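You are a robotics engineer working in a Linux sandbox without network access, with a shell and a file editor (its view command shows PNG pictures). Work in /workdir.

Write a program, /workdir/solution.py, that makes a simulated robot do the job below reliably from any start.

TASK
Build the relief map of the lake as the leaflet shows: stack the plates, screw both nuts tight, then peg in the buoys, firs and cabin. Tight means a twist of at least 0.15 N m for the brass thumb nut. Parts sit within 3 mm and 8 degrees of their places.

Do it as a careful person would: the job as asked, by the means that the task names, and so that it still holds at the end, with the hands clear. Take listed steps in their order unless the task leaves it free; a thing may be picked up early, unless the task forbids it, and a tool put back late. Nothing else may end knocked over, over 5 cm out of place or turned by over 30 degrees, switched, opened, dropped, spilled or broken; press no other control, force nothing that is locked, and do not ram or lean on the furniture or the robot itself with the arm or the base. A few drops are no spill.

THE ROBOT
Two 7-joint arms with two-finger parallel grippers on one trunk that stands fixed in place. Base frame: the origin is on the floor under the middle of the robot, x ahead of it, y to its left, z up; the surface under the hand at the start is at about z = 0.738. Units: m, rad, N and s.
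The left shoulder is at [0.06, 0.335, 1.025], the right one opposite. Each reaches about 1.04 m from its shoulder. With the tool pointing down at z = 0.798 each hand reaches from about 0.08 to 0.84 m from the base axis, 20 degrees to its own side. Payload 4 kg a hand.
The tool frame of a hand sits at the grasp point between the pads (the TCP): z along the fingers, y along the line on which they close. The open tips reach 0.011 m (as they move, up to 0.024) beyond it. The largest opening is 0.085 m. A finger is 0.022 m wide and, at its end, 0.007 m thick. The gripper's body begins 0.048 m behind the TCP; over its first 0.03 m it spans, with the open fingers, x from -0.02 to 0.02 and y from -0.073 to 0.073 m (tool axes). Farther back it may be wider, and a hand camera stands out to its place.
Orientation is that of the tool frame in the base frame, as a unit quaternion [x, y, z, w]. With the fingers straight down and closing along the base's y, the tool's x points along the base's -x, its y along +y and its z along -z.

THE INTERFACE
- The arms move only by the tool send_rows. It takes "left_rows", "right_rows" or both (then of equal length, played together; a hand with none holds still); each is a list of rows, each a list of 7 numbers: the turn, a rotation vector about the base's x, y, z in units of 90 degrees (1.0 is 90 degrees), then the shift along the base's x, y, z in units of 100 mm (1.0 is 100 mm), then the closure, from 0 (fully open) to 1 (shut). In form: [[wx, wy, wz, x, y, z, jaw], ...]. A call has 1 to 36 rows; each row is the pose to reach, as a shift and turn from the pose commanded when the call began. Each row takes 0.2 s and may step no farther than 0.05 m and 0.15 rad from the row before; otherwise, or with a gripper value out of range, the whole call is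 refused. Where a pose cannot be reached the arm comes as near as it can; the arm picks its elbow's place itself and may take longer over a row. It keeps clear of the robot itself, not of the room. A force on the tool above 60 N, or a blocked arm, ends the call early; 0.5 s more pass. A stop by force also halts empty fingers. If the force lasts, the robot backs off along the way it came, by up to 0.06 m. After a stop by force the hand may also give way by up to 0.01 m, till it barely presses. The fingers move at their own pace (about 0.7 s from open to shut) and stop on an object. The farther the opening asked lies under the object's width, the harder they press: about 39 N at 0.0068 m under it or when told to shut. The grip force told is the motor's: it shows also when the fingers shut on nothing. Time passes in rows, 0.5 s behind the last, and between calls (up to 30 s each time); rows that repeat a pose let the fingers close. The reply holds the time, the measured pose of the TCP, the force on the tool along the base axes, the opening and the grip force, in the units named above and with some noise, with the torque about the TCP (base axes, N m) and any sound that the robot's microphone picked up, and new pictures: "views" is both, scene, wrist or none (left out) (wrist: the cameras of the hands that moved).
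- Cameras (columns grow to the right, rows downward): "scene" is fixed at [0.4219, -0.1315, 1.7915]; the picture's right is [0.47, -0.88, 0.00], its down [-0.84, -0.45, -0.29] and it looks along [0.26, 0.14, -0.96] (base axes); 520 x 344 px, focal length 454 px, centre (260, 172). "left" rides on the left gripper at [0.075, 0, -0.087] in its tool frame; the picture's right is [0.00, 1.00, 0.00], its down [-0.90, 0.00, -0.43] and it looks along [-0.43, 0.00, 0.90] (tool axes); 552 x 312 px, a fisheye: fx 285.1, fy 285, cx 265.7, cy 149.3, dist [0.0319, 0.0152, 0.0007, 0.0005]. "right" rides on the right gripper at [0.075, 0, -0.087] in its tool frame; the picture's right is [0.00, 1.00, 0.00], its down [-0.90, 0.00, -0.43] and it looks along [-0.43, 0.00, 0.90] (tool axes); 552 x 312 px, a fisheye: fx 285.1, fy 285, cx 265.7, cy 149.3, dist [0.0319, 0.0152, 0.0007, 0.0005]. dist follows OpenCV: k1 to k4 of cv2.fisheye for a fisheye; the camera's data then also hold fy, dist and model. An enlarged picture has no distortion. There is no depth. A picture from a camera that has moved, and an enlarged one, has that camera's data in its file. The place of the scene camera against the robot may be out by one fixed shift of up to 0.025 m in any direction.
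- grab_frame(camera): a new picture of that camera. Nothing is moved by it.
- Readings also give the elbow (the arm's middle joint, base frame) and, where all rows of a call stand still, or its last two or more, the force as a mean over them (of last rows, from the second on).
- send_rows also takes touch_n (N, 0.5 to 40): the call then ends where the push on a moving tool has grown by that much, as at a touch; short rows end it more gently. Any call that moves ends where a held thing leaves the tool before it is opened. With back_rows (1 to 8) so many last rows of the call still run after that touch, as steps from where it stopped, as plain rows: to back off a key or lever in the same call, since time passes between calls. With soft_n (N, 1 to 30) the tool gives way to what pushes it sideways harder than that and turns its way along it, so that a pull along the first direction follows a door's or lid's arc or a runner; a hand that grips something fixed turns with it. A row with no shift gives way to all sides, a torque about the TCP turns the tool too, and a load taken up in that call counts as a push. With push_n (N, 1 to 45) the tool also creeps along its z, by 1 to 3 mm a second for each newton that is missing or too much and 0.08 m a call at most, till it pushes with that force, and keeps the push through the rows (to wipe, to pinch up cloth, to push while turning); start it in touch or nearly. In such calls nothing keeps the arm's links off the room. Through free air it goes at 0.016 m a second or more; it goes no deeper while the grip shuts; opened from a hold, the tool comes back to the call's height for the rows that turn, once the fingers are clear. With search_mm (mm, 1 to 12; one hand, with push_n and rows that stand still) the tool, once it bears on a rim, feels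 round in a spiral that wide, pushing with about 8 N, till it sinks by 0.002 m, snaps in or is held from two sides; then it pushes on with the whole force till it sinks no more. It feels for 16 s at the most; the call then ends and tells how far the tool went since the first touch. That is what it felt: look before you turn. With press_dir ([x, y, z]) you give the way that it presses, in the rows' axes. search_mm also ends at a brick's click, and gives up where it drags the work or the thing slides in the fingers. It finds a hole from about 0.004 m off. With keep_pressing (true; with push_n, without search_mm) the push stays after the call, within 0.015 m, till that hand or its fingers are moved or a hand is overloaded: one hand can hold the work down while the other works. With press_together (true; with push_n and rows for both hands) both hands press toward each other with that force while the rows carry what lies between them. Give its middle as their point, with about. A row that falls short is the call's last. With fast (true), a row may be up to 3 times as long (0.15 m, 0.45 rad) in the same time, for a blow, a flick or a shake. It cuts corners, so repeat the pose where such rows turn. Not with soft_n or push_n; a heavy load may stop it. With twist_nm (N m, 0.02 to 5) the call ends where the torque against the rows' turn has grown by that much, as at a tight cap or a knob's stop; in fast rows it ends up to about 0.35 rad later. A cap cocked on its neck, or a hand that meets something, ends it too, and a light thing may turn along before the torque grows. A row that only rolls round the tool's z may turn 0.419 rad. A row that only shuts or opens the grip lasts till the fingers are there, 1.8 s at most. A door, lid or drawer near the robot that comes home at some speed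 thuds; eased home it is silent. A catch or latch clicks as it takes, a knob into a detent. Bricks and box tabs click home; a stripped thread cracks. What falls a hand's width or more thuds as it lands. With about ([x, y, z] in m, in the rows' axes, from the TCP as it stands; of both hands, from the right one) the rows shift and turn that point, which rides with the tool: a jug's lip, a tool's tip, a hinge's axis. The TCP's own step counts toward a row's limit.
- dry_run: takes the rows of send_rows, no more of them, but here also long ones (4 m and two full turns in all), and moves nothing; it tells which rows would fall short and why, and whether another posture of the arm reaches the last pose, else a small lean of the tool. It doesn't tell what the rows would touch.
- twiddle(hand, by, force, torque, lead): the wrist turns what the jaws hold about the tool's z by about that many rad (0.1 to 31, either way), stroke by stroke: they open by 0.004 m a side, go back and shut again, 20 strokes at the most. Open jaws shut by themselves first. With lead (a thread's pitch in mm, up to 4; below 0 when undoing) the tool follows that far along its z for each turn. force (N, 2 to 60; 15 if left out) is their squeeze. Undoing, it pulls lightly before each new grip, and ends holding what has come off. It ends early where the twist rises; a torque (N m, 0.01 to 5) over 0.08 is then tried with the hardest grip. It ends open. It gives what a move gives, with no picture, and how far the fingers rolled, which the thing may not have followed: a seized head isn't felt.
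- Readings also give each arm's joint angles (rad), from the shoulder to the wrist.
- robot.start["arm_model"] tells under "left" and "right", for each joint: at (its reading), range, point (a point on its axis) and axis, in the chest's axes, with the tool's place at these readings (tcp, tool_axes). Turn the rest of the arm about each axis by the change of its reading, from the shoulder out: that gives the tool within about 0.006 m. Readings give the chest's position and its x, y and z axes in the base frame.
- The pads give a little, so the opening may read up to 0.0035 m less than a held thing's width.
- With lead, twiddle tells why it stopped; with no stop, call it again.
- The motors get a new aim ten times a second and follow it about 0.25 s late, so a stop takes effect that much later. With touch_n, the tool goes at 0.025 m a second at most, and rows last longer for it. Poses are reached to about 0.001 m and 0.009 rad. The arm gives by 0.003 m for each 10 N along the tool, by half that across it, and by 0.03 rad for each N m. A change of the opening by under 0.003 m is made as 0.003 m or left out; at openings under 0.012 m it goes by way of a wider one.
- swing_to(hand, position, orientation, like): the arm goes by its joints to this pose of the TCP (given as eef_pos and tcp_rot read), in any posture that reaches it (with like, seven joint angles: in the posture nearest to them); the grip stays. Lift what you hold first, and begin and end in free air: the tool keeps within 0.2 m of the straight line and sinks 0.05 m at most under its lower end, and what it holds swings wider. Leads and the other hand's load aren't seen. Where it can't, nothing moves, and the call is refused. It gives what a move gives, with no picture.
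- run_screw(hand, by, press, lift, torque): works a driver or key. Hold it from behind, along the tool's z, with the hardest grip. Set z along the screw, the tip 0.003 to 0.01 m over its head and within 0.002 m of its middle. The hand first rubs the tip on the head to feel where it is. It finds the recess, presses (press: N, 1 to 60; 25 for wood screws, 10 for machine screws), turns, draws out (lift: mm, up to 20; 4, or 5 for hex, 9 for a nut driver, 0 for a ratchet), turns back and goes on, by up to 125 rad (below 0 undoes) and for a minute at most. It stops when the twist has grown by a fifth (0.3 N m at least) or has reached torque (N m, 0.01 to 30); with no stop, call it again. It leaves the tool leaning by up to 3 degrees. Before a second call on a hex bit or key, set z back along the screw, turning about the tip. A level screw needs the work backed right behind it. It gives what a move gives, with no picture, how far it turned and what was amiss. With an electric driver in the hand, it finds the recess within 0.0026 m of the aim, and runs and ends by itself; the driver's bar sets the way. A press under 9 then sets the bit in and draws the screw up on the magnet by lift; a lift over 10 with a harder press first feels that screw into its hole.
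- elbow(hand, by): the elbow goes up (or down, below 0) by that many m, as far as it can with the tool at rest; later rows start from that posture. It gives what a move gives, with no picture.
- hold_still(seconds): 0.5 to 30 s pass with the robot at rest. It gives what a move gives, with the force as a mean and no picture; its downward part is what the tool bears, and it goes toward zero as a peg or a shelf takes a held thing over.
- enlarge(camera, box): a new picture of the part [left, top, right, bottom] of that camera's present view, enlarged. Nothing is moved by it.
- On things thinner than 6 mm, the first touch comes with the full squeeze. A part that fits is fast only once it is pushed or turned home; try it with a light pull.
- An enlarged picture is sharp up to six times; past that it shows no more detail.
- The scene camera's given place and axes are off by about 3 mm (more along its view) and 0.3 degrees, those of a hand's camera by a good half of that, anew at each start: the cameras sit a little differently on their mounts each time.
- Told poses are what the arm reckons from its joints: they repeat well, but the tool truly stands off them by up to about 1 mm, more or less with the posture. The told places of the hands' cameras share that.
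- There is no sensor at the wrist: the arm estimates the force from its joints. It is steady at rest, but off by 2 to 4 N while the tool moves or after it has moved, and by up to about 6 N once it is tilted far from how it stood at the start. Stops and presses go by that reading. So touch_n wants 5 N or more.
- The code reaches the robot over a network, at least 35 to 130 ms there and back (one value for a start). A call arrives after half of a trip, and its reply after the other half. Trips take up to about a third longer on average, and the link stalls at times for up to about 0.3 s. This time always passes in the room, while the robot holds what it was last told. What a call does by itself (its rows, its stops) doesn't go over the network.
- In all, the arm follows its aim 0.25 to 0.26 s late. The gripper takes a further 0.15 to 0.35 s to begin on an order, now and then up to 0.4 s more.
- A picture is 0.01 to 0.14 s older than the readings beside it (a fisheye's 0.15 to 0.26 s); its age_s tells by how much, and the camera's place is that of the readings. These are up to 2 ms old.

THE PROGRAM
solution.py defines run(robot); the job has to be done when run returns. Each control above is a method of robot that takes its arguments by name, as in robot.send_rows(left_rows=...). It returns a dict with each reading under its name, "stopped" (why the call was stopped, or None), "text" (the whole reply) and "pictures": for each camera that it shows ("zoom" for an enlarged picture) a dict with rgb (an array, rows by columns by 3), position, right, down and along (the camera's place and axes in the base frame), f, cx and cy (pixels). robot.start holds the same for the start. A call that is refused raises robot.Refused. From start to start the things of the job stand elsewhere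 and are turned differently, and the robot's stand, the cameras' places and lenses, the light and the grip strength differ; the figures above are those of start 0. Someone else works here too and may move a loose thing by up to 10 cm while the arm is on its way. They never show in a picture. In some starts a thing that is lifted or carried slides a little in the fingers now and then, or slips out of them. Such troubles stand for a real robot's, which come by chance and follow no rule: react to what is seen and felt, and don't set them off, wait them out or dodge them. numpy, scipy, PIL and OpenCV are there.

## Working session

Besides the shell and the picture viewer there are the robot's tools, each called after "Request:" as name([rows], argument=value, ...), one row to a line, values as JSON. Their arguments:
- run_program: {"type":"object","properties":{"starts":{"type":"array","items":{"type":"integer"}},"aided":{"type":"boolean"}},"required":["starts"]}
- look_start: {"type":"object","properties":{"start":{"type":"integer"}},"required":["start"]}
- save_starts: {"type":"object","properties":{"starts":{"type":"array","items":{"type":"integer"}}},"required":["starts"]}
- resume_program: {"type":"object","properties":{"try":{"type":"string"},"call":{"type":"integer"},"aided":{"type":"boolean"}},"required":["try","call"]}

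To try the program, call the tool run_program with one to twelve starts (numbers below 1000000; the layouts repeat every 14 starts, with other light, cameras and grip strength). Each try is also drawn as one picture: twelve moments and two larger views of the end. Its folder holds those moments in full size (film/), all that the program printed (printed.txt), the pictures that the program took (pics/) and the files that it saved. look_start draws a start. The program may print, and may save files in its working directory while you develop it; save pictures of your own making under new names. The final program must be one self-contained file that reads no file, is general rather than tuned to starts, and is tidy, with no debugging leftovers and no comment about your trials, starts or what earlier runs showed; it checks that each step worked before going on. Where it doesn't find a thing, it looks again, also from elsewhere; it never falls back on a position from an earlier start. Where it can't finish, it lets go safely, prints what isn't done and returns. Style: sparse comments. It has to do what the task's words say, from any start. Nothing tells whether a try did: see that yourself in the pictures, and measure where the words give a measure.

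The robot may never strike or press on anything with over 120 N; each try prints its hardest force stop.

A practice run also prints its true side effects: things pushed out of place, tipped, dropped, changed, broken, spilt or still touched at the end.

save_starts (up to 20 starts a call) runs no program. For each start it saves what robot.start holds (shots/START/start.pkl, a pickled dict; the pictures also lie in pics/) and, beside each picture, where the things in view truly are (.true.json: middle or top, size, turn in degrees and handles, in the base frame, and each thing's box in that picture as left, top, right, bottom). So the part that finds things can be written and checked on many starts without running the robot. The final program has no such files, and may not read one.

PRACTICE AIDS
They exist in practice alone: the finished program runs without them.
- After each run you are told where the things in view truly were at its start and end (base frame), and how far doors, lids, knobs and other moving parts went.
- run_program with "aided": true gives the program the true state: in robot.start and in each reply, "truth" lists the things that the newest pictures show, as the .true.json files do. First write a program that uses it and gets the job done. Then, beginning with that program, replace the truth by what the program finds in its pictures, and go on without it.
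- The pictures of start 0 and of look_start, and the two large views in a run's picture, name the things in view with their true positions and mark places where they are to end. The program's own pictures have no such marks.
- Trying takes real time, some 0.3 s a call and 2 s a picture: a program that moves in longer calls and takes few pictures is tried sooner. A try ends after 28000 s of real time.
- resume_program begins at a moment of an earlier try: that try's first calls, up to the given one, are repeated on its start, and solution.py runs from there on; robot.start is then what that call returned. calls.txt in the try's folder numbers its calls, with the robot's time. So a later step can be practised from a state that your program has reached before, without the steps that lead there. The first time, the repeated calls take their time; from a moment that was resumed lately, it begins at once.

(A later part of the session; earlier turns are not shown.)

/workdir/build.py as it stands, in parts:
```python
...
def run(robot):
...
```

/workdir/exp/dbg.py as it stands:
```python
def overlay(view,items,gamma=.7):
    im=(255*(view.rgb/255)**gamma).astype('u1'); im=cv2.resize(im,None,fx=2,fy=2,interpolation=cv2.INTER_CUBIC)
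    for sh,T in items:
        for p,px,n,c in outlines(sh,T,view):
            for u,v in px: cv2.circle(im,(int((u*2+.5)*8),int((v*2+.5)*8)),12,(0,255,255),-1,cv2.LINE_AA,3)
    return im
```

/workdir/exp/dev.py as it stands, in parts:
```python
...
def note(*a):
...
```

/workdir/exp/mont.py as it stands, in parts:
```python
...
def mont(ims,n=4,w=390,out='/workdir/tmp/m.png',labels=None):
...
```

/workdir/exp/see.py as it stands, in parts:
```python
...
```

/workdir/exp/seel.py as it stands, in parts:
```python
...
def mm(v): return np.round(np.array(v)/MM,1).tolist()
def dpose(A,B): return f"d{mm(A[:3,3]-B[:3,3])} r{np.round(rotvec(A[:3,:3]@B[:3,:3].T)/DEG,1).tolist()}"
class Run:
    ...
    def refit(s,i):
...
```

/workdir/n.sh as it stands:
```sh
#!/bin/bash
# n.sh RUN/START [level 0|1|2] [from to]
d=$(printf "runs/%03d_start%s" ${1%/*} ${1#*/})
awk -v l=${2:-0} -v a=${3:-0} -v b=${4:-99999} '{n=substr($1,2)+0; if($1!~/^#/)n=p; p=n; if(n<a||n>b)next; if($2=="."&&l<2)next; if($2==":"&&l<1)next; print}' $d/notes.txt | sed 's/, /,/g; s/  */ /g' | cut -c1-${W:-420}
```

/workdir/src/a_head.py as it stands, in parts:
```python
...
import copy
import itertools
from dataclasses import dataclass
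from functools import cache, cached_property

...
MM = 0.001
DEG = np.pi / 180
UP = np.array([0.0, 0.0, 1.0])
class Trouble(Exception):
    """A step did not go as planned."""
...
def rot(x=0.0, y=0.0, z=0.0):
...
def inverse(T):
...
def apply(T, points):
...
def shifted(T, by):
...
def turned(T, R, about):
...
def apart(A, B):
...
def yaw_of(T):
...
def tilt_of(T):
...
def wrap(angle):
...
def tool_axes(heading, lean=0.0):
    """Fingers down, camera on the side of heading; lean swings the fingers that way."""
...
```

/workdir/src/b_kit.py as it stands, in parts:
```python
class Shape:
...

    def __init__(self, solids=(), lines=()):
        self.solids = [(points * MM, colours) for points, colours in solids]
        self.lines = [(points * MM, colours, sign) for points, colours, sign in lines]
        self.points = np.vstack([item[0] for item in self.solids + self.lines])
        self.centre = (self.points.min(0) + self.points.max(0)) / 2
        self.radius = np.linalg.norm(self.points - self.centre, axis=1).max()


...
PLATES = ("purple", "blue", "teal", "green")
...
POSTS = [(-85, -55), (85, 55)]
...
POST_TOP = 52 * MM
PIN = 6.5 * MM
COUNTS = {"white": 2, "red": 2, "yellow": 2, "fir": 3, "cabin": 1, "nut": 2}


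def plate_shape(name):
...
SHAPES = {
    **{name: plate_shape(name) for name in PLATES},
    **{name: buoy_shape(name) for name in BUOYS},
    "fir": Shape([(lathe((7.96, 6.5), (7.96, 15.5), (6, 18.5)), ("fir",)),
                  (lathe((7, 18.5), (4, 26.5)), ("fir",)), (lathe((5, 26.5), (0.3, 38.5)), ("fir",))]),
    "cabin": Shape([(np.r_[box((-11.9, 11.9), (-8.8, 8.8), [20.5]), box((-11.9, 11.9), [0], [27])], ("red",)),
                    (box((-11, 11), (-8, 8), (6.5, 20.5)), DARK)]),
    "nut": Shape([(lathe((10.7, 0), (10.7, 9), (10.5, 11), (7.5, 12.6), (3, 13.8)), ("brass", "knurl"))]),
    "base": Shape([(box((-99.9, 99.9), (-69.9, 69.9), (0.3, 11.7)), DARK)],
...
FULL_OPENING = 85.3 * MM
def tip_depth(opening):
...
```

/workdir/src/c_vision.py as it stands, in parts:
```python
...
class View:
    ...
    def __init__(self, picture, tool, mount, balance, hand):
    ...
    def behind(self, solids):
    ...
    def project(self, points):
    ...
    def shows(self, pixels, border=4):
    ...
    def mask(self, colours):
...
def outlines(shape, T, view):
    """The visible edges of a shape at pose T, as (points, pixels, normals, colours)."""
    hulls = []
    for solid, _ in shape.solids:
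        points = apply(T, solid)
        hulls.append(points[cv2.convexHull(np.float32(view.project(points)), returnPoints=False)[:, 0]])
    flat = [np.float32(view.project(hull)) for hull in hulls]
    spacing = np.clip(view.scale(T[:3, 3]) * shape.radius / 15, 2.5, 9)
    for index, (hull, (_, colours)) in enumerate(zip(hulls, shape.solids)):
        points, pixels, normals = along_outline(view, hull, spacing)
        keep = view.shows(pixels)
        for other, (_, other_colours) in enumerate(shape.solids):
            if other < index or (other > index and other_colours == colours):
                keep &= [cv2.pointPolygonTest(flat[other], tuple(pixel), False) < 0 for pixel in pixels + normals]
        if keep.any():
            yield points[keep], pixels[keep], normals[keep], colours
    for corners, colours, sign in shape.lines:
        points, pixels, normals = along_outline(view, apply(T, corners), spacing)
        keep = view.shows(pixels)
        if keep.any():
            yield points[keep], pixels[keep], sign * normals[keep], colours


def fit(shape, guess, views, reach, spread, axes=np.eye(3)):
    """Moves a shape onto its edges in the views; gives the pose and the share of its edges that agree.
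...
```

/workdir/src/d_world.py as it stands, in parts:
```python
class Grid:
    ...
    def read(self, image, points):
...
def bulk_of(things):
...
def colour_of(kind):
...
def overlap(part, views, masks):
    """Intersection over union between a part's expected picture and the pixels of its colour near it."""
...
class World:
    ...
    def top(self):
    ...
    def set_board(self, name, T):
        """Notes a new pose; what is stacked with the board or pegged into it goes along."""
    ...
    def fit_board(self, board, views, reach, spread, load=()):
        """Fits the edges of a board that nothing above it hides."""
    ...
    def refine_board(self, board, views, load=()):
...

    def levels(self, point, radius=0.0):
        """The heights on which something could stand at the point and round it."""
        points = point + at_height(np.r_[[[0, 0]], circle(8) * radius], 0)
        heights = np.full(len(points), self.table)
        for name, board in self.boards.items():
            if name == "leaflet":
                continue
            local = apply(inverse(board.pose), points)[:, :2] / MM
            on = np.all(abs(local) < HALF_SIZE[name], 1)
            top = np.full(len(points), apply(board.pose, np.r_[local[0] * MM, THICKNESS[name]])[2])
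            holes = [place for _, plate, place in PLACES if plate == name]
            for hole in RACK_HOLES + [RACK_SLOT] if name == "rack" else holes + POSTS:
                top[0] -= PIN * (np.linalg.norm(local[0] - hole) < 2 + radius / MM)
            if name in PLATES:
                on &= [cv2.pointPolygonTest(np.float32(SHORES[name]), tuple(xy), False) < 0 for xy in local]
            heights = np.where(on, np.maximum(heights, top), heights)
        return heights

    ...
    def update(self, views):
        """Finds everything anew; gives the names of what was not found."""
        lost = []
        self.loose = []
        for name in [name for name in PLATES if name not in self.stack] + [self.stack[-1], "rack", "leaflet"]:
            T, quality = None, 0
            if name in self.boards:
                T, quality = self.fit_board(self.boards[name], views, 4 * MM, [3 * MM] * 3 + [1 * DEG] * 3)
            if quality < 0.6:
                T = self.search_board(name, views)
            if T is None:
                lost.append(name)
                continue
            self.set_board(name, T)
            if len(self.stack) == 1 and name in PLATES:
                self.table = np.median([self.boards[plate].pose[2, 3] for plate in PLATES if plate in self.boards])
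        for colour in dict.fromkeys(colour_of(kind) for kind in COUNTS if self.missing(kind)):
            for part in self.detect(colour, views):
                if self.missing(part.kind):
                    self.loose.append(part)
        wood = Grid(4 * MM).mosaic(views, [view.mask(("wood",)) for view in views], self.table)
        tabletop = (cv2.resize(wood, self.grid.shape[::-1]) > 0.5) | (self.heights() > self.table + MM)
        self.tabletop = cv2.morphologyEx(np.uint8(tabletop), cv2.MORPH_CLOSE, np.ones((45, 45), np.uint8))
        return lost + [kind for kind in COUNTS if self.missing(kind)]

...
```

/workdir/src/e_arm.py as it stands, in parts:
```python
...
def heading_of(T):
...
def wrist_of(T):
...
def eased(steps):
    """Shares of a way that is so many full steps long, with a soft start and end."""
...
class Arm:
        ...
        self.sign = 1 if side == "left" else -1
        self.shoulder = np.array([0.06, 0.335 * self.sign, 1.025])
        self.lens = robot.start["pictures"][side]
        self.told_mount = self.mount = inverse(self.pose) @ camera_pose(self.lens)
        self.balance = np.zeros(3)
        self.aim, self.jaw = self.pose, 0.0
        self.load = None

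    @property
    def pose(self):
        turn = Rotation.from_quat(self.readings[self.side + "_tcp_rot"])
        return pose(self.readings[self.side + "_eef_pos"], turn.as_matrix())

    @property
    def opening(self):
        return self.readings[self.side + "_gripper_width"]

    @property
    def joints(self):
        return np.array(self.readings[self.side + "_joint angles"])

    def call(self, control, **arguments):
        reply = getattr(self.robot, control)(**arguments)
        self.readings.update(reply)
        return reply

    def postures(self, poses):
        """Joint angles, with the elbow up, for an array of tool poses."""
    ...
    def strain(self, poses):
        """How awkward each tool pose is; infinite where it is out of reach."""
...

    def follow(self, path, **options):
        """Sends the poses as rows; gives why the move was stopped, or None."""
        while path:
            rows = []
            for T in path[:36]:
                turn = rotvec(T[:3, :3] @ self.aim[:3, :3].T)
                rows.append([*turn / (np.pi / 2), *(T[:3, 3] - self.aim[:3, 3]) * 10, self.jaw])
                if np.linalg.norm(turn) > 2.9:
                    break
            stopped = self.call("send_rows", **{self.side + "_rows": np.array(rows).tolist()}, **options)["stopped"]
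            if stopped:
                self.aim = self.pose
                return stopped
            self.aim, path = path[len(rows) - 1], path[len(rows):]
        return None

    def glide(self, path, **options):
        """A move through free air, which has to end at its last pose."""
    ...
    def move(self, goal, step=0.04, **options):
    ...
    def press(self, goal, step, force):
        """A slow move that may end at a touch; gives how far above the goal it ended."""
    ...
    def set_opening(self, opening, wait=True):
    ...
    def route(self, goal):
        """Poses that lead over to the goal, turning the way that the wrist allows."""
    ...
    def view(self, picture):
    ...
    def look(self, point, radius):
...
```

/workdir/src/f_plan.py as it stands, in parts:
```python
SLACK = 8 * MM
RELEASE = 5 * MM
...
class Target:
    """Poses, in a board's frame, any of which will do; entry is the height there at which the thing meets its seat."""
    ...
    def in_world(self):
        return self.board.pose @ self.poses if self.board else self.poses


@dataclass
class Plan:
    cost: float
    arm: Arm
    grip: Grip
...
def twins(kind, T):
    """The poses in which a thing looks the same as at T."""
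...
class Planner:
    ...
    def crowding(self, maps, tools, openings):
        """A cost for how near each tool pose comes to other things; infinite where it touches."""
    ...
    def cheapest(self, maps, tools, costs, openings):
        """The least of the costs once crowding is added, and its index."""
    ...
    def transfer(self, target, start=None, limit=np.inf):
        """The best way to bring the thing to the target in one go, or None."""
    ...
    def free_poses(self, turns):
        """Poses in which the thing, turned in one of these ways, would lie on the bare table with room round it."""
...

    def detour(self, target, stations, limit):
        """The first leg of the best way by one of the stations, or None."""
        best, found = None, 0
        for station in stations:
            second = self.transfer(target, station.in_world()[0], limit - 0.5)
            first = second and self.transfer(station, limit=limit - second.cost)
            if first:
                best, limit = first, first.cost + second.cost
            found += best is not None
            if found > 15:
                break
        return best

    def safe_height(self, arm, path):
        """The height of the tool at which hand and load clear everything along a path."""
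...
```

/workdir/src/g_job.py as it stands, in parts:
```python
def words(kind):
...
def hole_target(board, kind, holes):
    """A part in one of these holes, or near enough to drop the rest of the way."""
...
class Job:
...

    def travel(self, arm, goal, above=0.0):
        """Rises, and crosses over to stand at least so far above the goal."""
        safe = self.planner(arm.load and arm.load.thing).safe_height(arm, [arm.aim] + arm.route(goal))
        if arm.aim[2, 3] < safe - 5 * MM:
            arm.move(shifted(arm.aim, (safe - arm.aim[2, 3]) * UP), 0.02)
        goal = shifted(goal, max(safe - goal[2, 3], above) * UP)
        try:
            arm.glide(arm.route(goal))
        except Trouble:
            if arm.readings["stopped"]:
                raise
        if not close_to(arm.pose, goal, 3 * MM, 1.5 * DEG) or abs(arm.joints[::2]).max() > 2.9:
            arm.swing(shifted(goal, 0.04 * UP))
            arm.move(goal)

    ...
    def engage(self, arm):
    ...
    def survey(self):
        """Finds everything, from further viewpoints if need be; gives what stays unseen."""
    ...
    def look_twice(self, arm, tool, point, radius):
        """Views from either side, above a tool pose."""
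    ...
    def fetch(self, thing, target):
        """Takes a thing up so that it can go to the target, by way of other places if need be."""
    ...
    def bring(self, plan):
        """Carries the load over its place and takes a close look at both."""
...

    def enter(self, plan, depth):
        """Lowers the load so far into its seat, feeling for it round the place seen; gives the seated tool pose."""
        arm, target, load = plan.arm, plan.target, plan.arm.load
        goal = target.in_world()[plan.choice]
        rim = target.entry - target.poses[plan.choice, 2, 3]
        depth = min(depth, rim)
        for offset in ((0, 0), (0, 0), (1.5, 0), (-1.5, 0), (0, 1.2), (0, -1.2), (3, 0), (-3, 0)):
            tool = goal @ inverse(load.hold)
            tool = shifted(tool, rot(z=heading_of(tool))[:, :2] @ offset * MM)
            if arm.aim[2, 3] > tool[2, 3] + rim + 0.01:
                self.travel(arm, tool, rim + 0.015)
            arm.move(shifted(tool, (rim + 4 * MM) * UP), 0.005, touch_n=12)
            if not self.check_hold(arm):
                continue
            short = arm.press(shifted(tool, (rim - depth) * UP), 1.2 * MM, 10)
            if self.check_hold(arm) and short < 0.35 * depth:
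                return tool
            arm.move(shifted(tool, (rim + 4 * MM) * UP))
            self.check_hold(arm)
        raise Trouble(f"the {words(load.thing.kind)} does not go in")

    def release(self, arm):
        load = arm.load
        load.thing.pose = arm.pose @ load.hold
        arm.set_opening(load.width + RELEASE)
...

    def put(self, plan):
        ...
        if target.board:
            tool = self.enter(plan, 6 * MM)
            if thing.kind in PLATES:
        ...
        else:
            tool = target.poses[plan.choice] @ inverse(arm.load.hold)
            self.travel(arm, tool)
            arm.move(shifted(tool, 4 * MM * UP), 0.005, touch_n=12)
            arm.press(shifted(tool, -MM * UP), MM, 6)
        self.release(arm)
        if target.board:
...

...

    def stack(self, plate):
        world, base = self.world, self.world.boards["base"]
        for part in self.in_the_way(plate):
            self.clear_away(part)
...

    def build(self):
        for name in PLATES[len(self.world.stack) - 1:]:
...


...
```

```bash
cd /workdir && W=200 ./n.sh 14/0 2 355 390 | grep -v TEXT | grep -v " S " ; python3 - <<'E'
exec(open('exp/seel.py').read())
r=Run('14/0')
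print([(i,v[2]) for i,v in enumerate(r.L['views'])])
E
cat runs/014_start0/printed.txt | tail -5; tail -3 runs/014_start0/calls.txt
```

```text
#355 . r rows2 t 986.4 [794.8,-66.4,812.4] F [0.0,1.6,-0.1] T [-0.02,0.1,0.0] w 20.8 4.3 
#356 . r rows36 {'twist_nm': 0.3} t 995.0 [794.1,-65.4,812.2] F [1.5,-1.7,1.0] T [-0.1,0.16,0.01] w 20.8 5.3 
#357 . r rows11 {'twist_nm': 0.3} t 997.7 [793.9,-65.3,812.2] F [-0.1,-1.4,0.6] T [-0.27,0.04,0.04] w 20.8 18.0 
#358 . r rows2 t 999.1 [794.4,-63.8,812.1] F [1.0,1.5,0.1] T [-0.18,0.21,-0.15] w 27.3 0.0 
#359 . r rows19 t 1003.5 [795.2,-66.6,812.5] F [0.9,1.7,-0.5] T [-0.13,-0.02,0.06] w 27.3 0.1 
#360 : fit 13 fit_board green [14] q0.97 d[-0.7,-1.7,-0.3] r[0.0,0.0,-0.5]
#361 . r rows2 t 1005.3 [794.8,-66.5,812.7] F [-0.1,1.8,-0.2] T [-0.07,0.03,0.09] w 20.8 4.2 
#362 . r rows36 {'twist_nm': 0.3} t 1013.8 [794.3,-64.3,812.6] F [1.9,1.3,0.3] T [-0.07,0.34,-0.14] w 28.8 1.1 
#363 . r rows11 {'twist_nm': 0.3} t 1016.5 [793.7,-67.0,812.2] F [-1.6,-1.0,2.5] T [-0.27,0.4,-0.01] w 20.8 16.5 
#364 . r rows2 t 1018.6 [793.7,-67.0,812.2] F [1.3,1.9,0.9] T [-0.16,0.29,-0.05] w 26.9 0.0 
#365 . r rows19 t 1023.0 [795.0,-66.1,812.0] F [1.6,0.3,0.0] T [0.11,0.11,0.09] w 26.9 0.0 
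#366 . r rows2 t 1024.1 [793.7,-65.7,812.3] F [-1.0,0.9,0.5] T [0.12,0.18,0.01] w 20.8 37.8 
#367 . r rows36 {'twist_nm': 0.3} t 1026.8 [793.8,-65.9,812.1] F [1.7,0.2,-0.2] T [0.11,0.13,0.18] w 20.8 3.3 stopped in row 6 (right hand): the held thing left the tool; the commanded pose is now the
#368 . r rows2 t 1028.2 [793.8,-65.9,812.1] F [2.0,0.1,-0.2] T [0.1,0.12,0.17] w 27.3 0.1 
#369 . r rows7 t 1030.2 [795.7,-66.6,812.4] F [0.9,0.2,0.7] T [0.01,-0.02,0.03] w 27.3 0.2 
#370 : fit 14 fit_board green [15] q0.95 d[-1.4,-1.9,-0.2] r[0.0,-0.0,-1.1]
#371 . r rows2 t 1032.1 [794.5,-65.8,812.6] F [-1.6,0.1,0.4] T [0.18,-0.06,-0.03] w 20.8 37.1 
#372 . r rows36 {'twist_nm': 0.3} t 1034.2 [795.8,-66.4,813.0] F [1.2,1.3,-0.4] T [0.0,0.06,-0.07] w 25.2 1.4 stopped in row 8 (right hand): the held thing left the tool; the commanded pose is now the
#373 . r rows2 t 1035.5 [796.1,-66.0,813.0] F [0.7,1.0,-0.4] T [-0.03,0.18,-0.01] w 27.3 0.2 
#374 . r rows7 t 1037.5 [795.6,-66.4,812.5] F [1.5,0.7,-0.4] T [0.05,0.16,0.04] w 27.3 0.0 
#375 : fit 15 fit_board green [16] q0.97 d[-0.9,-1.8,-0.3] r[0.0,0.0,-0.8]
#376 . r rows2 t 1039.3 [794.5,-66.3,812.8] F [-0.7,0.6,0.0] T [0.17,0.27,0.02] w 20.8 38.5 
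#377 . r rows36 {'twist_nm': 0.5} t 1049.0 [796.3,-65.1,815.8] F [2.3,-0.5,1.1] T [0.03,-0.01,-0.04] w 0.0 27.6 stopped in row 36 (right hand): the held thing left the tool; the commanded pose is now 
#378 . r rows2 t 1050.6 [796.3,-65.2,815.8] F [0.9,0.6,1.3] T [0.0,0.15,0.03] w 26.9 0.0 
#379 . r rows16 t 1054.4 [794.0,-61.8,814.4] F [-1.1,4.1,2.7] T [0.32,0.0,-0.15] w 27.3 1.9 
#380 : fit 16 fit_board green [17] q0.00 d[0.0,0.0,0.0] r[0.0,-0.0,-0.0]
#381 . r rows2 t 1056.1 [795.8,-64.6,814.0] F [-1.1,3.4,2.2] T [0.01,-0.08,-0.08] w 0.0 28.9 
#382 . r rows36 {'twist_nm': 0.5} t 1060.7 [797.1,-65.8,814.3] F [1.7,1.1,0.7] T [0.01,0.2,-0.08] w 0.0 28.8 stopped in row 19 (right hand): the held thing left the tool; the commanded pose is now the
#383 . r rows2 t 1062.2 [797.1,-65.7,814.2] F [1.1,0.8,0.7] T [0.01,0.27,-0.15] w 26.9 0.0 
#384 . r rows11 t 1065.2 [795.4,-66.2,812.0] F [0.9,0.8,-0.6] T [-0.03,0.04,0.05] w 26.9 0.2 
#385 : fit 17 fit_board green [18] q0.95 d[-2.4,-9.5,-0.5] r[0.0,0.0,-4.1]
#386 . r rows8 t 1067.7 [795.1,-66.5,861.8] F [0.3,0.6,-0.7] T [0.12,-0.04,0.0] w 26.9 0.0 
#386 mark = 0s
#386 : state 0
414 1065.2 s send_rows
415 1065.2 s enlarge
416 1067.7 s send_rowsTraceback (most recent call last):
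  File "<stdin>", line 1, in <module>
  File "<string>", line 4, in <module>
ModuleNotFoundError: No module named 'mont'
```

```bash
cd /workdir && sed -i '1s/.*/import pickle,time,sys,glob,os; sys.path.insert(0,"\/workdir\/exp")/' exp/seel.py && cat > exp/r3.py <<'E'
def go(job):
    w=job.world; base=w.boards['base']; a=job.arms[1]
    for b in job.arms: b.aim=b.pose; b.jaw=1-b.opening/FULL_OPENING
    a.set_opening(FULL_OPENING)
    vs=job.look_twice(a,shifted(a.aim,-.05*UP),base.centre+.04*UP,.13)
    T,q=w.fit_board(w.top,vs,.02,[.02,.02,.001,.001,.001,.2]); w.set_board('green',T); w.refine_board(w.top,vs)
    nut=w.fitted[POSTS[1]]; c=nut.pose[:3,3]; lean=20*DEG
    def at(h,z=0):
        R=tool_axes(h,lean); tip=tip_depth(.021)
        return pose(c+UP*(z+.0012+.009*np.sin(lean))-R@[-.002,0,tip],R)
    hs=np.arange(-150,151,5)*DEG; ok=np.isfinite(a.strain(np.array([at(h) for h in hs]))); lo,hi=hs[ok].min(),hs[ok].max(); note('range',lo/DEG,hi/DEG)
    vs=job.look_twice(a,at(hi),nut.centre,.04); N,q=fit(SHAPES['nut'],nut.pose,vs,.003,[.003,.003,.003,.001,.001,.001]); c=N[:3,3].copy(); c[2]=nut.pose[2,3]
    a.set_opening(.031); job.travel(a,at(hi),.03); a.move(at(hi),.005,touch_n=10)
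    rd=a.readings
    def tz(): return rd['right_ft_torque'][2]
    def see():
        v=a.look(c,.06); T,q=w.fit_board(w.top,[v],.008,[.005,.005,.001,.001,.001,.1]); return f"base {dpose(T,w.top.pose)} q{q:.2f}"
    h=hi
    def steps(n,d):
        nonlocal h
        o=[tz()]; a.set_opening(0); o+=[tz(),'|']
        for i in range(n):
            h+=d; st=a.follow([at(h)]); o.append(tz())
            if 'sound' in rd['text'] or st: o.append(rd['text'][:80])
        a.follow([at(h)]*5); o+=['|',tz()]; a.set_opening(.031); o.append(tz()); note('STEPS',d,*o,see())
    note(see(), rd['text'])
    steps(12,-.015); steps(12,-.015); steps(12,.03); steps(20,-.025); steps(2,-.05); steps(2,-.05)
    for tw in (.15,.2,.25,.3):
        h=hi; a.move(at(h)); a.set_opening(0); st=a.follow([at(h-i*.02) for i in range(1,16)],twist_nm=tw); t1=tz(); did=heading_of(a.pose)-h; a.set_opening(.031); note('TW',tw,did,st,t1,tz(),see())
    a.move(shifted(a.aim,.05*UP))
E
python3 build.py resume 14/0 0 exp/r3.py
```

```text
try 014_start0 call 386
```

Request:
resume_program(try="014_start0", call=416)

```text
start 0: the program ran to its end; ended at 1072 s after 6 calls; force stops 0; side effects: none; picture: runs/015_start0/film.png
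truly, at the start (base frame, m): purple contour plate middle [0.766, 0.263, 0.741], turned -93.0 degrees; blue contour plate middle [0.593, -0.233, 0.741], turned -89.0 degrees; teal contour plate middle [0.529, 0.28, 0.741], turned -78.0 degrees; green contour plate middle [0.766, -0.238, 0.741], turned -91.0 degrees; red buoy peg middle [0.827, 0.2, 0.763], turned 18.0 degrees; red buoy peg middle [0.534, -0.228, 0.763], turned 159.0 degrees; yellow buoy peg middle [0.741, -0.25, 0.755], turned -12.0 degrees; yellow buoy peg middle [0.587, -0.306, 0.763], turned 55.0 degrees; white buoy peg middle [0.646, 0.104, 0.755], turned 138.0 degrees; white buoy peg middle [0.608, 0.026, 0.743], turned -106.0 degrees; little fir middle [0.57, 0.324, 0.765], turned -88.0 degrees; little fir middle [0.499, -0.107, 0.757], turned -160.0 degrees; little fir middle [0.674, -0.106, 0.757], turned -1.0 degrees; little cabin middle [0.459, -0.152, 0.751], turned 30.0 degrees; brass thumb nut middle [0.712, -0.397, 0.744], turned -166.0 degrees; brass thumb nut middle [0.642, -0.39, 0.744], turned 160.0 degrees
truly, at the end (base frame, m): purple contour plate middle [0.737, 0.012, 0.755], turned -94.0 degrees; blue contour plate middle [0.738, 0.012, 0.763], turned -94.0 degrees; teal contour plate middle [0.737, 0.011, 0.771], turned -94.0 degrees; green contour plate middle [0.738, 0.011, 0.779], turned -94.0 degrees; red buoy peg middle [0.546, -0.056, 0.761], turned -18.0 degrees; red buoy peg middle [0.538, 0.077, 0.761], turned -174.0 degrees; yellow buoy peg middle [0.505, -0.045, 0.761], turned 87.0 degrees; white buoy peg middle [0.646, 0.104, 0.755], turned 138.0 degrees; white buoy peg middle [0.608, 0.026, 0.743], turned -106.0 degrees; little fir middle [0.568, 0.025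, 0.763], turned -118.0 degrees; little fir middle [0.499, -0.107, 0.757], turned -160.0 degrees; little fir middle [0.674, -0.106, 0.757], turned -1.0 degrees; little cabin middle [0.459, -0.152, 0.751], turned 30.0 degrees; brass thumb nut middle [0.787, -0.077, 0.79], turned 18.0 degrees; brass thumb nut middle [0.688, 0.1, 0.79], turned -2.0 degrees; walnut base board middle [0.738, 0.012, 0.764], turned -94.0 degrees
~~~~~~~~~~~~^^
Refused: it found no way there; nothing moved
```

```bash
cd /workdir && W=250 ./n.sh 15/0 2; tail -8 runs/015_start0/calls.txt
```

```text
#390 . r rows2 t 1070.8 [795.5,-66.6,862.0] F [0.3,0.6,-0.5] T [0.1,-0.04,-0.01] w 84.8 0.1 
#391 . r rows7 t 1072.2 [816.9,-75.6,861.8] F [0.2,1.8,0.6] T [-0.11,-0.04,0.04] w 84.8 0.0 
#391 TROUBLE the right hand did not arrive: out of reach
#392 run:1559 run:1603 go:1571 look_twice:1288 travel:1242 swing:908 call:1491 call:848 call:68 _answer:54 Refused('it found no way there; nothing moved')
414 1065.2 s send_rows
415 1065.2 s enlarge
416 1067.7 s send_rows
417 1068.8 s hold_still
418 1068.8 s grab_frame
419 1068.9 s grab_frame
420 1070.8 s send_rows
421 1072.2 s send_rows
```

```bash
cd /workdir && python3 - <<'E'
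import re
p='src/e_arm.py'; s=open(p).read()
s=s.replace('''        reply = getattr(self.robot, control)(**arguments)
''','''        try:
            reply = getattr(self.robot, control)(**arguments)
        except self.robot.Refused as refusal:
            raise Trouble(f"{control} was refused: {refusal}") from refusal
''')
s=s.replace('''    def follow(self, path, **options):''','''    def drawn_in(self, T):
        """The pose, moved towards the shoulder as far as it lies beyond the arm's length."""
        way = wrist_of(T) - self.shoulder
        return shifted(T, way * [1, 1, 0] * min(np.sqrt(0.725 ** 2 - way[2] ** 2) / np.hypot(*way[:2]) - 1, 0))

    def follow(self, path, **options):''')
open(p,'w').write(s)
p='src/g_job.py'; s=open(p).read()
s=s.replace('''            arm.move(shifted(arm.aim, (safe - arm.aim[2, 3]) * UP), 0.02)
        goal = shifted(goal, max(safe - goal[2, 3], above) * UP)''','''            arm.move(arm.drawn_in(shifted(arm.aim, (safe - arm.aim[2, 3]) * UP)), 0.02)
        goal = arm.drawn_in(shifted(goal, max(safe - goal[2, 3], above) * UP))''')
open(p,'w').write(s)
E
python3 build.py resume 14/0 0 exp/r3.py
```

```text
try 014_start0 call 386
```

Request:
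resume_program(try="014_start0", call=416)

```text
start 0: the program ran to its end; ended at 1197 s after 121 calls; force stops 0; side effects: none; picture: runs/016_start0/film.png
truly, at the start (base frame, m): purple contour plate middle [0.766, 0.263, 0.741], turned -93.0 degrees; blue contour plate middle [0.593, -0.233, 0.741], turned -89.0 degrees; teal contour plate middle [0.529, 0.28, 0.741], turned -78.0 degrees; green contour plate middle [0.766, -0.238, 0.741], turned -91.0 degrees; red buoy peg middle [0.827, 0.2, 0.763], turned 18.0 degrees; red buoy peg middle [0.534, -0.228, 0.763], turned 159.0 degrees; yellow buoy peg middle [0.741, -0.25, 0.755], turned -12.0 degrees; yellow buoy peg middle [0.587, -0.306, 0.763], turned 55.0 degrees; white buoy peg middle [0.646, 0.104, 0.755], turned 138.0 degrees; white buoy peg middle [0.608, 0.026, 0.743], turned -106.0 degrees; little fir middle [0.57, 0.324, 0.765], turned -88.0 degrees; little fir middle [0.499, -0.107, 0.757], turned -160.0 degrees; little fir middle [0.674, -0.106, 0.757], turned -1.0 degrees; little cabin middle [0.459, -0.152, 0.751], turned 30.0 degrees; brass thumb nut middle [0.712, -0.397, 0.744], turned -166.0 degrees; brass thumb nut middle [0.642, -0.39, 0.744], turned 160.0 degrees
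truly, at the end (base frame, m): purple contour plate middle [0.737, 0.011, 0.755], turned -94.0 degrees; blue contour plate middle [0.737, 0.012, 0.763], turned -94.0 degrees; teal contour plate middle [0.737, 0.011, 0.771], turned -94.0 degrees; green contour plate middle [0.737, 0.01, 0.779], turned -94.0 degrees; red buoy peg middle [0.546, -0.056, 0.761], turned -18.0 degrees; red buoy peg middle [0.538, 0.077, 0.761], turned -174.0 degrees; yellow buoy peg middle [0.505, -0.045, 0.761], turned 87.0 degrees; white buoy peg middle [0.646, 0.104, 0.755], turned 138.0 degrees; white buoy peg middle [0.608, 0.026, 0.743], turned -106.0 degrees; little fir middle [0.568, 0.025, 0.763], turned -118.0 degrees; little fir middle [0.499, -0.107, 0.757], turned -160.0 degrees; little fir middle [0.674, -0.106, 0.757], turned -1.0 degrees; little cabin middle [0.459, -0.152, 0.751], turned 30.0 degrees; brass thumb nut middle [0.786, -0.078, 0.79], turned 13.0 degrees; brass thumb nut middle [0.689, 0.1, 0.79], turned -2.0 degrees; walnut base board middle [0.737, 0.011, 0.764], turned -94.0 degrees
```

```bash
cd /workdir && W=900 ./n.sh 16/0 0
```

```text
#394 range -29.999999999999996 70.0
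#402 base d[0.2,0.1,0.1] r[-0.0,-0.0,-0.1] q0.90 2.28 times; it has an f,cx and cy of its own
#418 STEPS -0.015 0.21 0.22 | 0.48 0.35 0.32 0.33 0.38 0.33 0.32 0.2 0.26 0.31 0.22 0.27 | 0.07 0.08 base d[-0.2,0.5,0.2] r[-0.0,-0.0,-0.2] q0.95
#434 STEPS -0.015 0.08 0.17 | 0.16 0.3 0.23 0.21 0.27 0.25 0.32 0.21 0.22 0.2 0.19 0.11 | 0.07 0.02 base d[-0.3,0.3,0.2] r[-0.0,-0.0,-0.3] q1.00
#450 STEPS 0.03 0.02 0.11 | -0.18 -0.21 -0.25 -0.23 -0.09 -0.1 -0.09 -0.1 -0.16 -0.17 -0.2 -0.16 | -0.16 -0.06 base d[-0.2,0.3,0.1] r[-0.0,-0.0,-0.2] q0.91
#474 STEPS -0.025 -0.06 -0.06 | 0.09 0.1 0.09 0.15 0.12 0.17 0.28 0.15 0.25 0.33 0.24 0.3 0.27 0.31 0.36 0.29 0.27 0.05 0.23 0.28 | 0.08 0.0 base d[-0.7,0.8,0.3] r[-0.0,-0.0,-0.3] q1.00
#480 STEPS -0.05 0.0 -0.11 | 0.25 0.24 | 0.09 0.07 base d[-0.5,0.6,0.1] r[-0.0,-0.0,-0.2] q0.94
#486 STEPS -0.05 0.07 -0.01 | 0.33 0.3 | 0.15 0.01 base d[-0.4,0.6,0.0] r[-0.0,-0.0,-0.2] q0.94
#491 TW 0.15 0.0025962429090951034 stopped in row 2 (right hand): the torque grew by the amount asked; the commanded pose is now the measured one -0.04 0.04 base d[0.1,-0.2,-0.0] r[0.0,0.0,-0.3] q0.89
#496 TW 0.2 -0.025714810664065224 stopped in row 3 (right hand): the torque grew by the amount asked; the commanded pose is now the measured one 0.03 0.13 base d[0.1,-0.2,0.0] r[0.0,-0.0,-0.3] q0.89
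#501 TW 0.25 -0.004786902516915381 stopped in row 2 (right hand): the torque grew by the amount asked; the commanded pose is now the measured one -0.06 0.02 base d[-0.0,-0.2,0.2] r[-0.0,-0.0,-0.3] q0.90
#506 TW 0.3 -0.29044535936508287 None 0.12 -0.09 base d[-0.4,0.1,0.1] r[-0.0,-0.0,-0.4] q0.94
```

```bash
cd /workdir
grep -h -o "w [0-9.]* [0-9][0-9]\.[0-9]" runs/011_start4/notes.txt runs/011_start9/notes.txt runs/008_start17/notes.txt | awk '{print int($2), int($3)}' | sort | uniq -c | sort -rn | head -8; ./n.sh 16/0 1 390 400
python3 - <<'E'
p='/workdir/src/g_job.py'; s=open(p).read()
i=s.index('    def build(self):')
s=s[:i]+'''    def handiest(self, kind, target):
        def cost(part):
            plan = self.planner(part).transfer(target)
            return -1 if target.holds(part) else plan.cost if plan else 100 + self.random.random()

        parts = [part for part in self.world.loose if part.kind == kind]
        if not parts:
            raise Trouble(f"no {words(kind)} is to be seen")
        return min(parts, key=cost)

    def look_at_seat(self, arm, tool, part):
        """Measures the stack, and a part that should be on it; tells whether the part is there."""
        self.engage(arm)
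        arm.set_opening(FULL_OPENING, wait=False)
        views = self.look_twice(arm, tool, part.centre, 0.07)
        self.world.refine_board(self.world.top, views)
        return self.world.refine_seated(part, views)

    def peg(self, place):
        kind, plate, hole = place
        target = hole_target(self.world.boards[plate], kind, [hole])
        part = self.handiest(kind, target)
        plan = self.fetch(part, target)
        self.put(plan)
        if not self.look_at_seat(plan.arm, shifted(plan.arm.aim, -0.05 * UP), part) or not target.holds(part):
            raise Trouble(f"the {words(kind)} does not sit in its hole")
        self.world.fix(place, part)

    def start_nut(self, post, target):
        nut = self.handiest("nut", target)
        plan = self.fetch(nut, target)
        arm = plan.arm
        self.bring(plan)
        tool = self.enter(plan, 4 * MM, 4.5 * MM)
        axis = target.in_world()[0, :3, 3]
        arm.follow(self.planner(nut).stroke(arm, arm.aim, axis, back=False), twist_nm=0.3)
        self.release(arm)
        if not self.look_at_seat(arm, tool, nut) or np.linalg.norm((nut.pose - target.in_world()[0])[:2, 3]) > 2 * MM:
            raise Trouble("the nut is not on its post")
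        self.world.fix(post, nut)

    @staticmethod
    def regrip(arm, stroke):
        """Lets go of the nut and winds back to where the stroke begins."""
        arm.set_opening(NUT + SLACK)
        done = np.argmin([apart(T, arm.aim)[1] for T in stroke])
        arm.glide(stroke[done::-1])

    def twist_on(self, arm, stroke, axis):
        """The twist that the nut bears, as the difference between the same short turn made open and shut."""
        twists = []
        for opening in (NUT + SLACK, 0):
            self.regrip(arm, stroke)
            arm.set_opening(opening)
            for step in range(1, 9):
                arm.follow([turned(stroke[0], rot(z=-0.03 * step), axis)])
                twists.append(arm.twist)
        return np.mean(twists[10:]) - np.mean(twists[:8])

    def screw(self, post):
        target = Target(self.world.boards["base"], twins("nut", pose(np.r_[post, 44] * MM)), entry=POST_TOP, turning=True)
        if post not in self.world.fitted:
            self.start_nut(post, target)
        nut = self.world.fitted[post]
        planner = self.planner(nut)
        plan = planner.transfer(target)
        if plan is None:
            raise Trouble("no way to turn the nut")
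        arm, seat = plan.arm, target.in_world()[plan.choice]
        self.look_at_seat(arm, seat @ inverse(plan.grip.hold), nut)
        axis = np.r_[nut.pose[:2, 3], target.in_world()[0, 2, 3]]
        tool = pose(axis, seat[:3, :3]) @ inverse(plan.grip.hold)
        stroke = planner.stroke(arm, tool, axis)
        arm.set_opening(NUT + SLACK, wait=False)
        self.travel(arm, stroke[0], 0.04)
        arm.move(stroke[0], 0.005, touch_n=12)
        for _ in range(60):
            arm.set_opening(0)
            if abs(arm.opening - NUT) > 3 * MM:
                raise Trouble("the fingers missed the nut")
            tight = arm.follow(stroke, twist_nm=0.2) and all(self.twist_on(arm, stroke, axis) > TIGHT for _ in range(2))
            self.regrip(arm, stroke)
            if tight:
                break
        arm.move(shifted(arm.aim, 0.03 * UP), 0.012)
        if not (self.look_at_seat(arm, tool, nut) and target.holds(nut) and tight):
            raise Trouble("the nut is not tight")
        self.tight.add(post)

    # The whole job

    def steps_left(self):
        world = self.world
        return ([(f"stacking the {name} plate", self.stack, name) for name in PLATES if name not in world.stack]
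                + [("tightening a nut", self.screw, post) for post in POSTS if post not in self.tight]
                + [(f"pegging a {words(place[0])} into the {place[1]} plate", self.peg, place)
                   for place in PLACES if place not in world.fitted])

    def recover(self):
        """Empties both hands and takes them clear."""
        for arm in self.arms:
            arm.aim = arm.pose
            if arm.load and arm.opening > arm.load.width - 4 * MM:
                self.lay_down(arm, self.planner(arm.load.thing).refuge(arm), 0.02)
                self.release(arm)
            arm.load = None
            arm.set_opening(arm.opening + RELEASE)
            self.rise(arm, [])

    def run(self):
        setbacks = Counter()
        while max(setbacks.values(), default=0) < 6:
            try:
                self.recover()
                self.survey()
                if not self.steps_left():
                    return
                for _, step, what in self.steps_left():
                    step(what)
            except Trouble as trouble:
                print("Looking again, as", trouble)
                setbacks[len(self.steps_left())] += 1


def run(robot):
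    job = Job(robot)
    job.run()
    print("Not done: " + ", ".join(text for text, _, _ in job.steps_left()) if job.steps_left() else "The map is built.")
'''
s=s.replace('''    def stack(self, plate):
        world, base = self.world, self.world.boards["base"]
''','''    def stack(self, name):
        world, base, plate = self.world, self.world.boards["base"], self.world.boards[name]
''')
s=s.replace('''    def travel(self, arm, goal, above=0.0):
        """Rises, and crosses over to stand at least so far above the goal."""
        safe = self.planner(arm.load and arm.load.thing).safe_height(arm, [arm.aim] + arm.route(goal))
        if arm.aim[2, 3] < safe - 5 * MM:
            arm.move(arm.drawn_in(shifted(arm.aim, (safe - arm.aim[2, 3]) * UP)), 0.02)
''','''    def rise(self, arm, path):
        safe = self.planner(arm.load and arm.load.thing).safe_height(arm, [arm.aim] + path)
        if arm.aim[2, 3] < safe - 5 * MM:
            arm.move(arm.drawn_in(shifted(arm.aim, (safe - arm.aim[2, 3]) * UP)), 0.02)
        return safe

    def travel(self, arm, goal, above=0.0):
        """Rises, and crosses over to stand at least so far above the goal."""
        safe = self.rise(arm, arm.route(goal))
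''')
s=s.replace('''    def enter(self, plan, depth):
        """Lowers the load so far into its seat, feeling for it round the place seen; gives the seated tool pose."""''','''    def enter(self, plan, depth, leeway):
        """Lowers the load about so far into its seat, feeling round the place seen; gives the seated tool pose."""''')
s=s.replace("short < 0.35 * depth:","short < leeway * depth:")
s=s.replace("self.enter(plan, 4 * MM, 4.5 * MM)","self.enter(plan, 4 * MM, 1)")
s=s.replace("self.enter(plan, 6 * MM)","self.enter(plan, 6 * MM, 0.35)")
s=s.replace('''            tool = target.poses[plan.choice] @ inverse(arm.load.hold)
            self.travel(arm, tool)
            arm.move(shifted(tool, 4 * MM * UP), 0.005, touch_n=12)
            arm.press(shifted(tool, -MM * UP), MM, 6)
''','''            self.lay_down(arm, target.poses[plan.choice] @ inverse(arm.load.hold), 4 * MM)
''')
s=s.replace('''    def release(self, arm):''','''    def lay_down(self, arm, tool, doubt):
        self.travel(arm, tool)
        arm.move(shifted(tool, doubt * UP), 0.005, touch_n=12)
        arm.press(shifted(tool, -MM * UP), MM, 6)

    def release(self, arm):''')
open(p,'w').write(s)

p='/workdir/src/f_plan.py'; s=open(p).read()
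s=s.replace('''        return self.board.pose @ self.poses if self.board else self.poses
''','''        return self.board.pose @ self.poses if self.board else self.poses

    def holds(self, part):
        seat = self.in_world()[0]
        askew = abs(wrap(2 * (yaw_of(part.pose) - yaw_of(seat)))) / 2 if part.kind == "cabin" else 0
        return apart(part.pose, seat)[0] < 2.2 * MM and max(tilt_of(part.pose), askew) < 7 * DEG
''')
s=s.replace('''    def detour(self, target, stations, limit):''','''    def refuge(self, arm):
        """A tool pose near by that sets the load down on the table, however it is held."""
        load = arm.load
        turns = [rot(z=degrees * DEG) @ (arm.aim @ load.hold)[:3, :3] for degrees in range(0, 360, 15)]
        tools = self.free_poses(turns) @ inverse(load.hold)
        for _ in range(8 if len(tools) else 0):
            costs = arm.strain(tools) + 3 * np.linalg.norm(tools[:, :2, 3] - (0.5, 0), axis=1)
            _, best = self.cheapest(self.round_goal, tools, costs, [load.width + RELEASE])
            if best is not None:
                return tools[best]
            tools[:, 2, 3] += 3 * MM
        raise Trouble("there is no room to set the load down")

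    def stroke(self, arm, tool, axis, back=True):
        """Poses of a clockwise turn about an upright axis, through the tool pose, as long as arm and room allow."""
        ends = []
        for way in (1 if back else 0, -1):
            angles = way * np.arange(0, 85, 5) * DEG
            poses = np.array([turned(tool, rot(z=angle), axis) for angle in angles[1:]])
            poses[:, 2, 3] += 2 * MM
            free = np.isfinite(arm.strain(poses) + self.crowding(self.round_goal, poses, [NUT + SLACK]))
            ends.append(angles[np.cumprod(free).sum()])
        return [turned(tool, rot(z=ends[0] - share * np.ptp(ends)), axis) for share in [0, *eased(np.ptp(ends) / 0.12)]]

    def detour(self, target, stations, limit):''')
open(p,'w').write(s)

p='/workdir/src/e_arm.py'; s=open(p).read()
s=s.replace('''    @property
    def joints(self):''','''    @property
    def twist(self):
        return self.readings[self.side + "_ft_torque"][2]

    @property
    def joints(self):''')
open(p,'w').write(s)

p='/workdir/src/b_kit.py'; s=open(p).read()
s=s.replace('PIN = 6.5 * MM\n','PIN = 6.5 * MM\nNUT = 21 * MM\nTIGHT = 0.16\n')
open(p,'w').write(s)
p='/workdir/src/a_head.py'; s=open(p).read()
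s=s.replace('import itertools\n','import itertools\nfrom collections import Counter\n')
open(p,'w').write(s)

p='/workdir/src/d_world.py'; s=open(p).read()
s=s.replace('''    def levels(self, point, radius=0.0):''','''    def refine_seated(self, part, views):
        def in_front(view):
            reach = np.linalg.norm(part.centre - view.eye)
            return bulk_of(other for other in self.parts if np.linalg.norm(other.centre - view.eye) < reach)

        tilt = (0.5 if part.kind == "nut" else 3) * DEG
        T, quality = fit(SHAPES[part.kind], part.pose, [view.behind(in_front(view)) for view in views], 3 * MM,
                         [2 * MM] * 3 + [tilt, tilt, 5 * DEG])
        part.pose = T
        return quality > 0.4

    def fix(self, place, part):
        self.loose.remove(part)
        self.fitted[place] = part

    def levels(self, point, radius=0.0):''')
open(p,'w').write(s)
E
```

```text
      8 50 34
      7 12 34
      6 11 43
      4 12 35
      4 11 44
      1 12 44
      1 12 43
      1 0 31
#394 : fit 0 fit_board green [0,1] q0.91 d[-2.3,-9.6,-0.4] r[-0.0,-0.0,-4.0]
#394 : fit 1 fit_board green [0,1] q0.94 d[-0.0,0.0,-0.0] r[-0.0,-0.0,-0.0]
#394 range -29.999999999999996 70.0
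#398 : fit 2 go nut [2,3] q0.88 d[-0.7,0.1,1.7] r[0.0,0.0,0.0]
```

```bash
cd /workdir && python3 - <<'E'
p='/workdir/src/d_world.py'; s=open(p).read()
s=s.replace('''        for colour in dict.fromkeys(''','''        for place, part in list(self.fitted.items()):
            if place in PLACES and overlap(part, views, [np.uint8(view.mask(colour_of(part.kind))) for view in views]) < 0.3:
                del self.fitted[place]
        for colour in dict.fromkeys(''')
open(p,'w').write(s)
exec(open('exp/seel.py').read())
r=Run('16/0'); name,g,T,vs,a,k=r.L['fits'][2]
ims=[]
for j in vs:
    v=r.view(j); c=v.project(T[:3,3]+[0,0,.007]).astype(int)
    for im in (v.rgb.astype('u1'),overlay(v,[(SHAPES['nut'],T)])):
        ims.append(im[c[1]-110:c[1]+110,c[0]-110:c[0]+110])
mont(ims,4,330)
E
```

```text
(no output)
```

View /workdir/tmp/m.png

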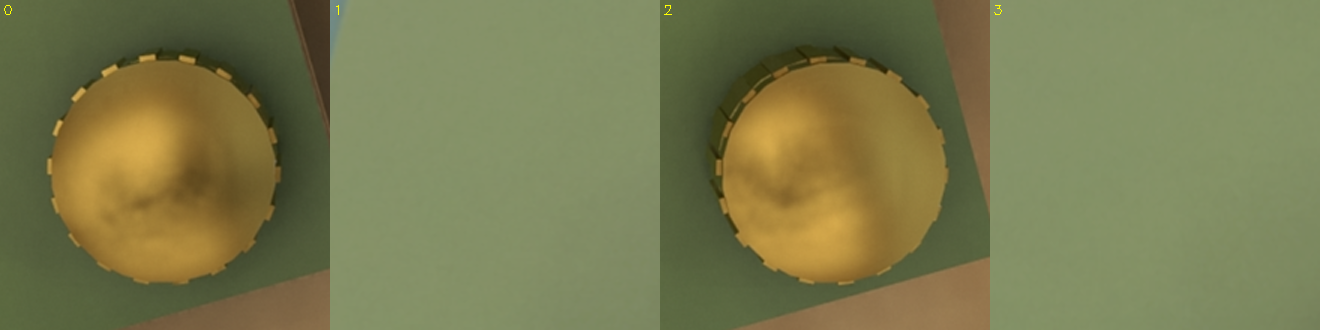

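```bash
cd /workdir && python3 - <<'E'
p='/workdir/src/b_kit.py'; s=open(p).read()
s=s.replace('''    def __init__(self, solids=(), lines=()):
''','''    def __init__(self, solids=(), lines=(), mirrors_below=-1):
        self.mirrors_below = mirrors_below * MM
''')
s=s.replace('''(7.5, 12.6), (3, 13.8)), ("brass", "knurl"))]),''','''(7.5, 12.6), (3, 13.8)), ("brass", "knurl"))],
                 mirrors_below=8),''')
open(p,'w').write(s)
p='/workdir/src/c_vision.py'; s=open(p).read()
s=s.replace('''        keep = view.shows(pixels)
        for other, (_''','''        keep = view.shows(pixels) & (apply(inverse(T), points)[:, 2] > shape.mirrors_below)
        for other, (_''')
open(p,'w').write(s)
exec(open('exp/seel.py').read())
for R in ('16/0','14/0','12/0'):
  r=Run(R)
  for i,(name,g,T,vs,a,k) in enumerate(r.L['fits']):
    if name=='nut':
        N,q=r.refit(i); v=r.view(vs[0]); print(R,i,vs,'old',mm(T[:3,3]-g[:3,3]),'new',mm(N[:3,3]-g[:3,3]),round(q,2),'hold',mm((inverse(v.tool)@N)[:3,3]) if len(vs)==1 else mm(N[:3,3]))
E
```

```text
16/0 2 [2, 3] old [-0.7, 0.1, 1.7] new [-0.7, 0.2, 1.8] 1.0 hold [786.9, -77.9, 785.4]
14/0 0 [0, 1] old [0.0, -0.0, 0.3] new [0.0, -0.0, 0.3] 1.0 hold [712.6, -396.2, 739.4]
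14/0 1 [2] old [-0.1, -1.3, 0.1] new [-0.1, -1.3, 0.1] 0.98 hold [-10.0, 1.2, 26.0]
14/0 2 [5] old [0.8, 0.2, -0.2] new [0.8, 0.2, -0.2] 0.94 hold [-10.3, 0.0, 26.1]
14/0 5 [6] old [0.0, -0.1, 0.0] new [0.0, -0.1, 0.0] 0.94 hold [-10.4, 0.1, 26.0]
12/0 0 [0, 1] old [0.0, -0.0, 0.0] new [0.1, -0.0, 0.1] 1.0 hold [642.8, -389.7, 739.6]
12/0 1 [2] old [-0.2, -0.2, 0.1] new [-0.1, -0.2, 0.1] 0.91 hold [0.5, -0.2, 25.8]
12/0 2 [3] old [0.5, 0.4, -0.5] new [0.5, 0.5, -0.4] 1.0 hold [0.4, 0.0, 26.1]
12/0 3 [4, 5] old [0.0, -0.0, 0.0] new [0.0, -0.1, 0.0] 1.0 hold [419.0, -1.2, 739.6]
12/0 4 [6] old [0.3, -0.0, -0.2] new [0.3, -0.1, -0.2] 0.98 hold [0.2, -0.2, 26.0]
12/0 5 [9] old [0.1, -0.0, -0.1] new [0.1, -0.0, -0.1] 1.0 hold [0.4, -0.0, 25.8]
12/0 8 [10] old [-0.1, -0.0, -0.0] new [-0.1, -0.0, -0.0] 1.0 hold [0.3, 0.0, 25.8]
12/0 9 [11] old [-0.0, 0.0, 0.1] new [-0.0, 0.0, 0.1] 1.0 hold [0.3, 0.0, 25.8]
```

```bash
cd /workdir && cat exp/dbg.py | head -30; python3 exp/see.py 12/0 "[1,2,9]" 3 440
```

```text
def overlay(view,items,gamma=.7):
    im=(255*(view.rgb/255)**gamma).astype('u1'); im=cv2.resize(im,None,fx=2,fy=2,interpolation=cv2.INTER_CUBIC)
    for sh,T in items:
        for p,px,n,c in outlines(sh,T,view):
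            for u,v in px: cv2.circle(im,(int((u*2+.5)*8),int((v*2+.5)*8)),12,(0,255,255),-1,cv2.LINE_AA,3)
    return im
```

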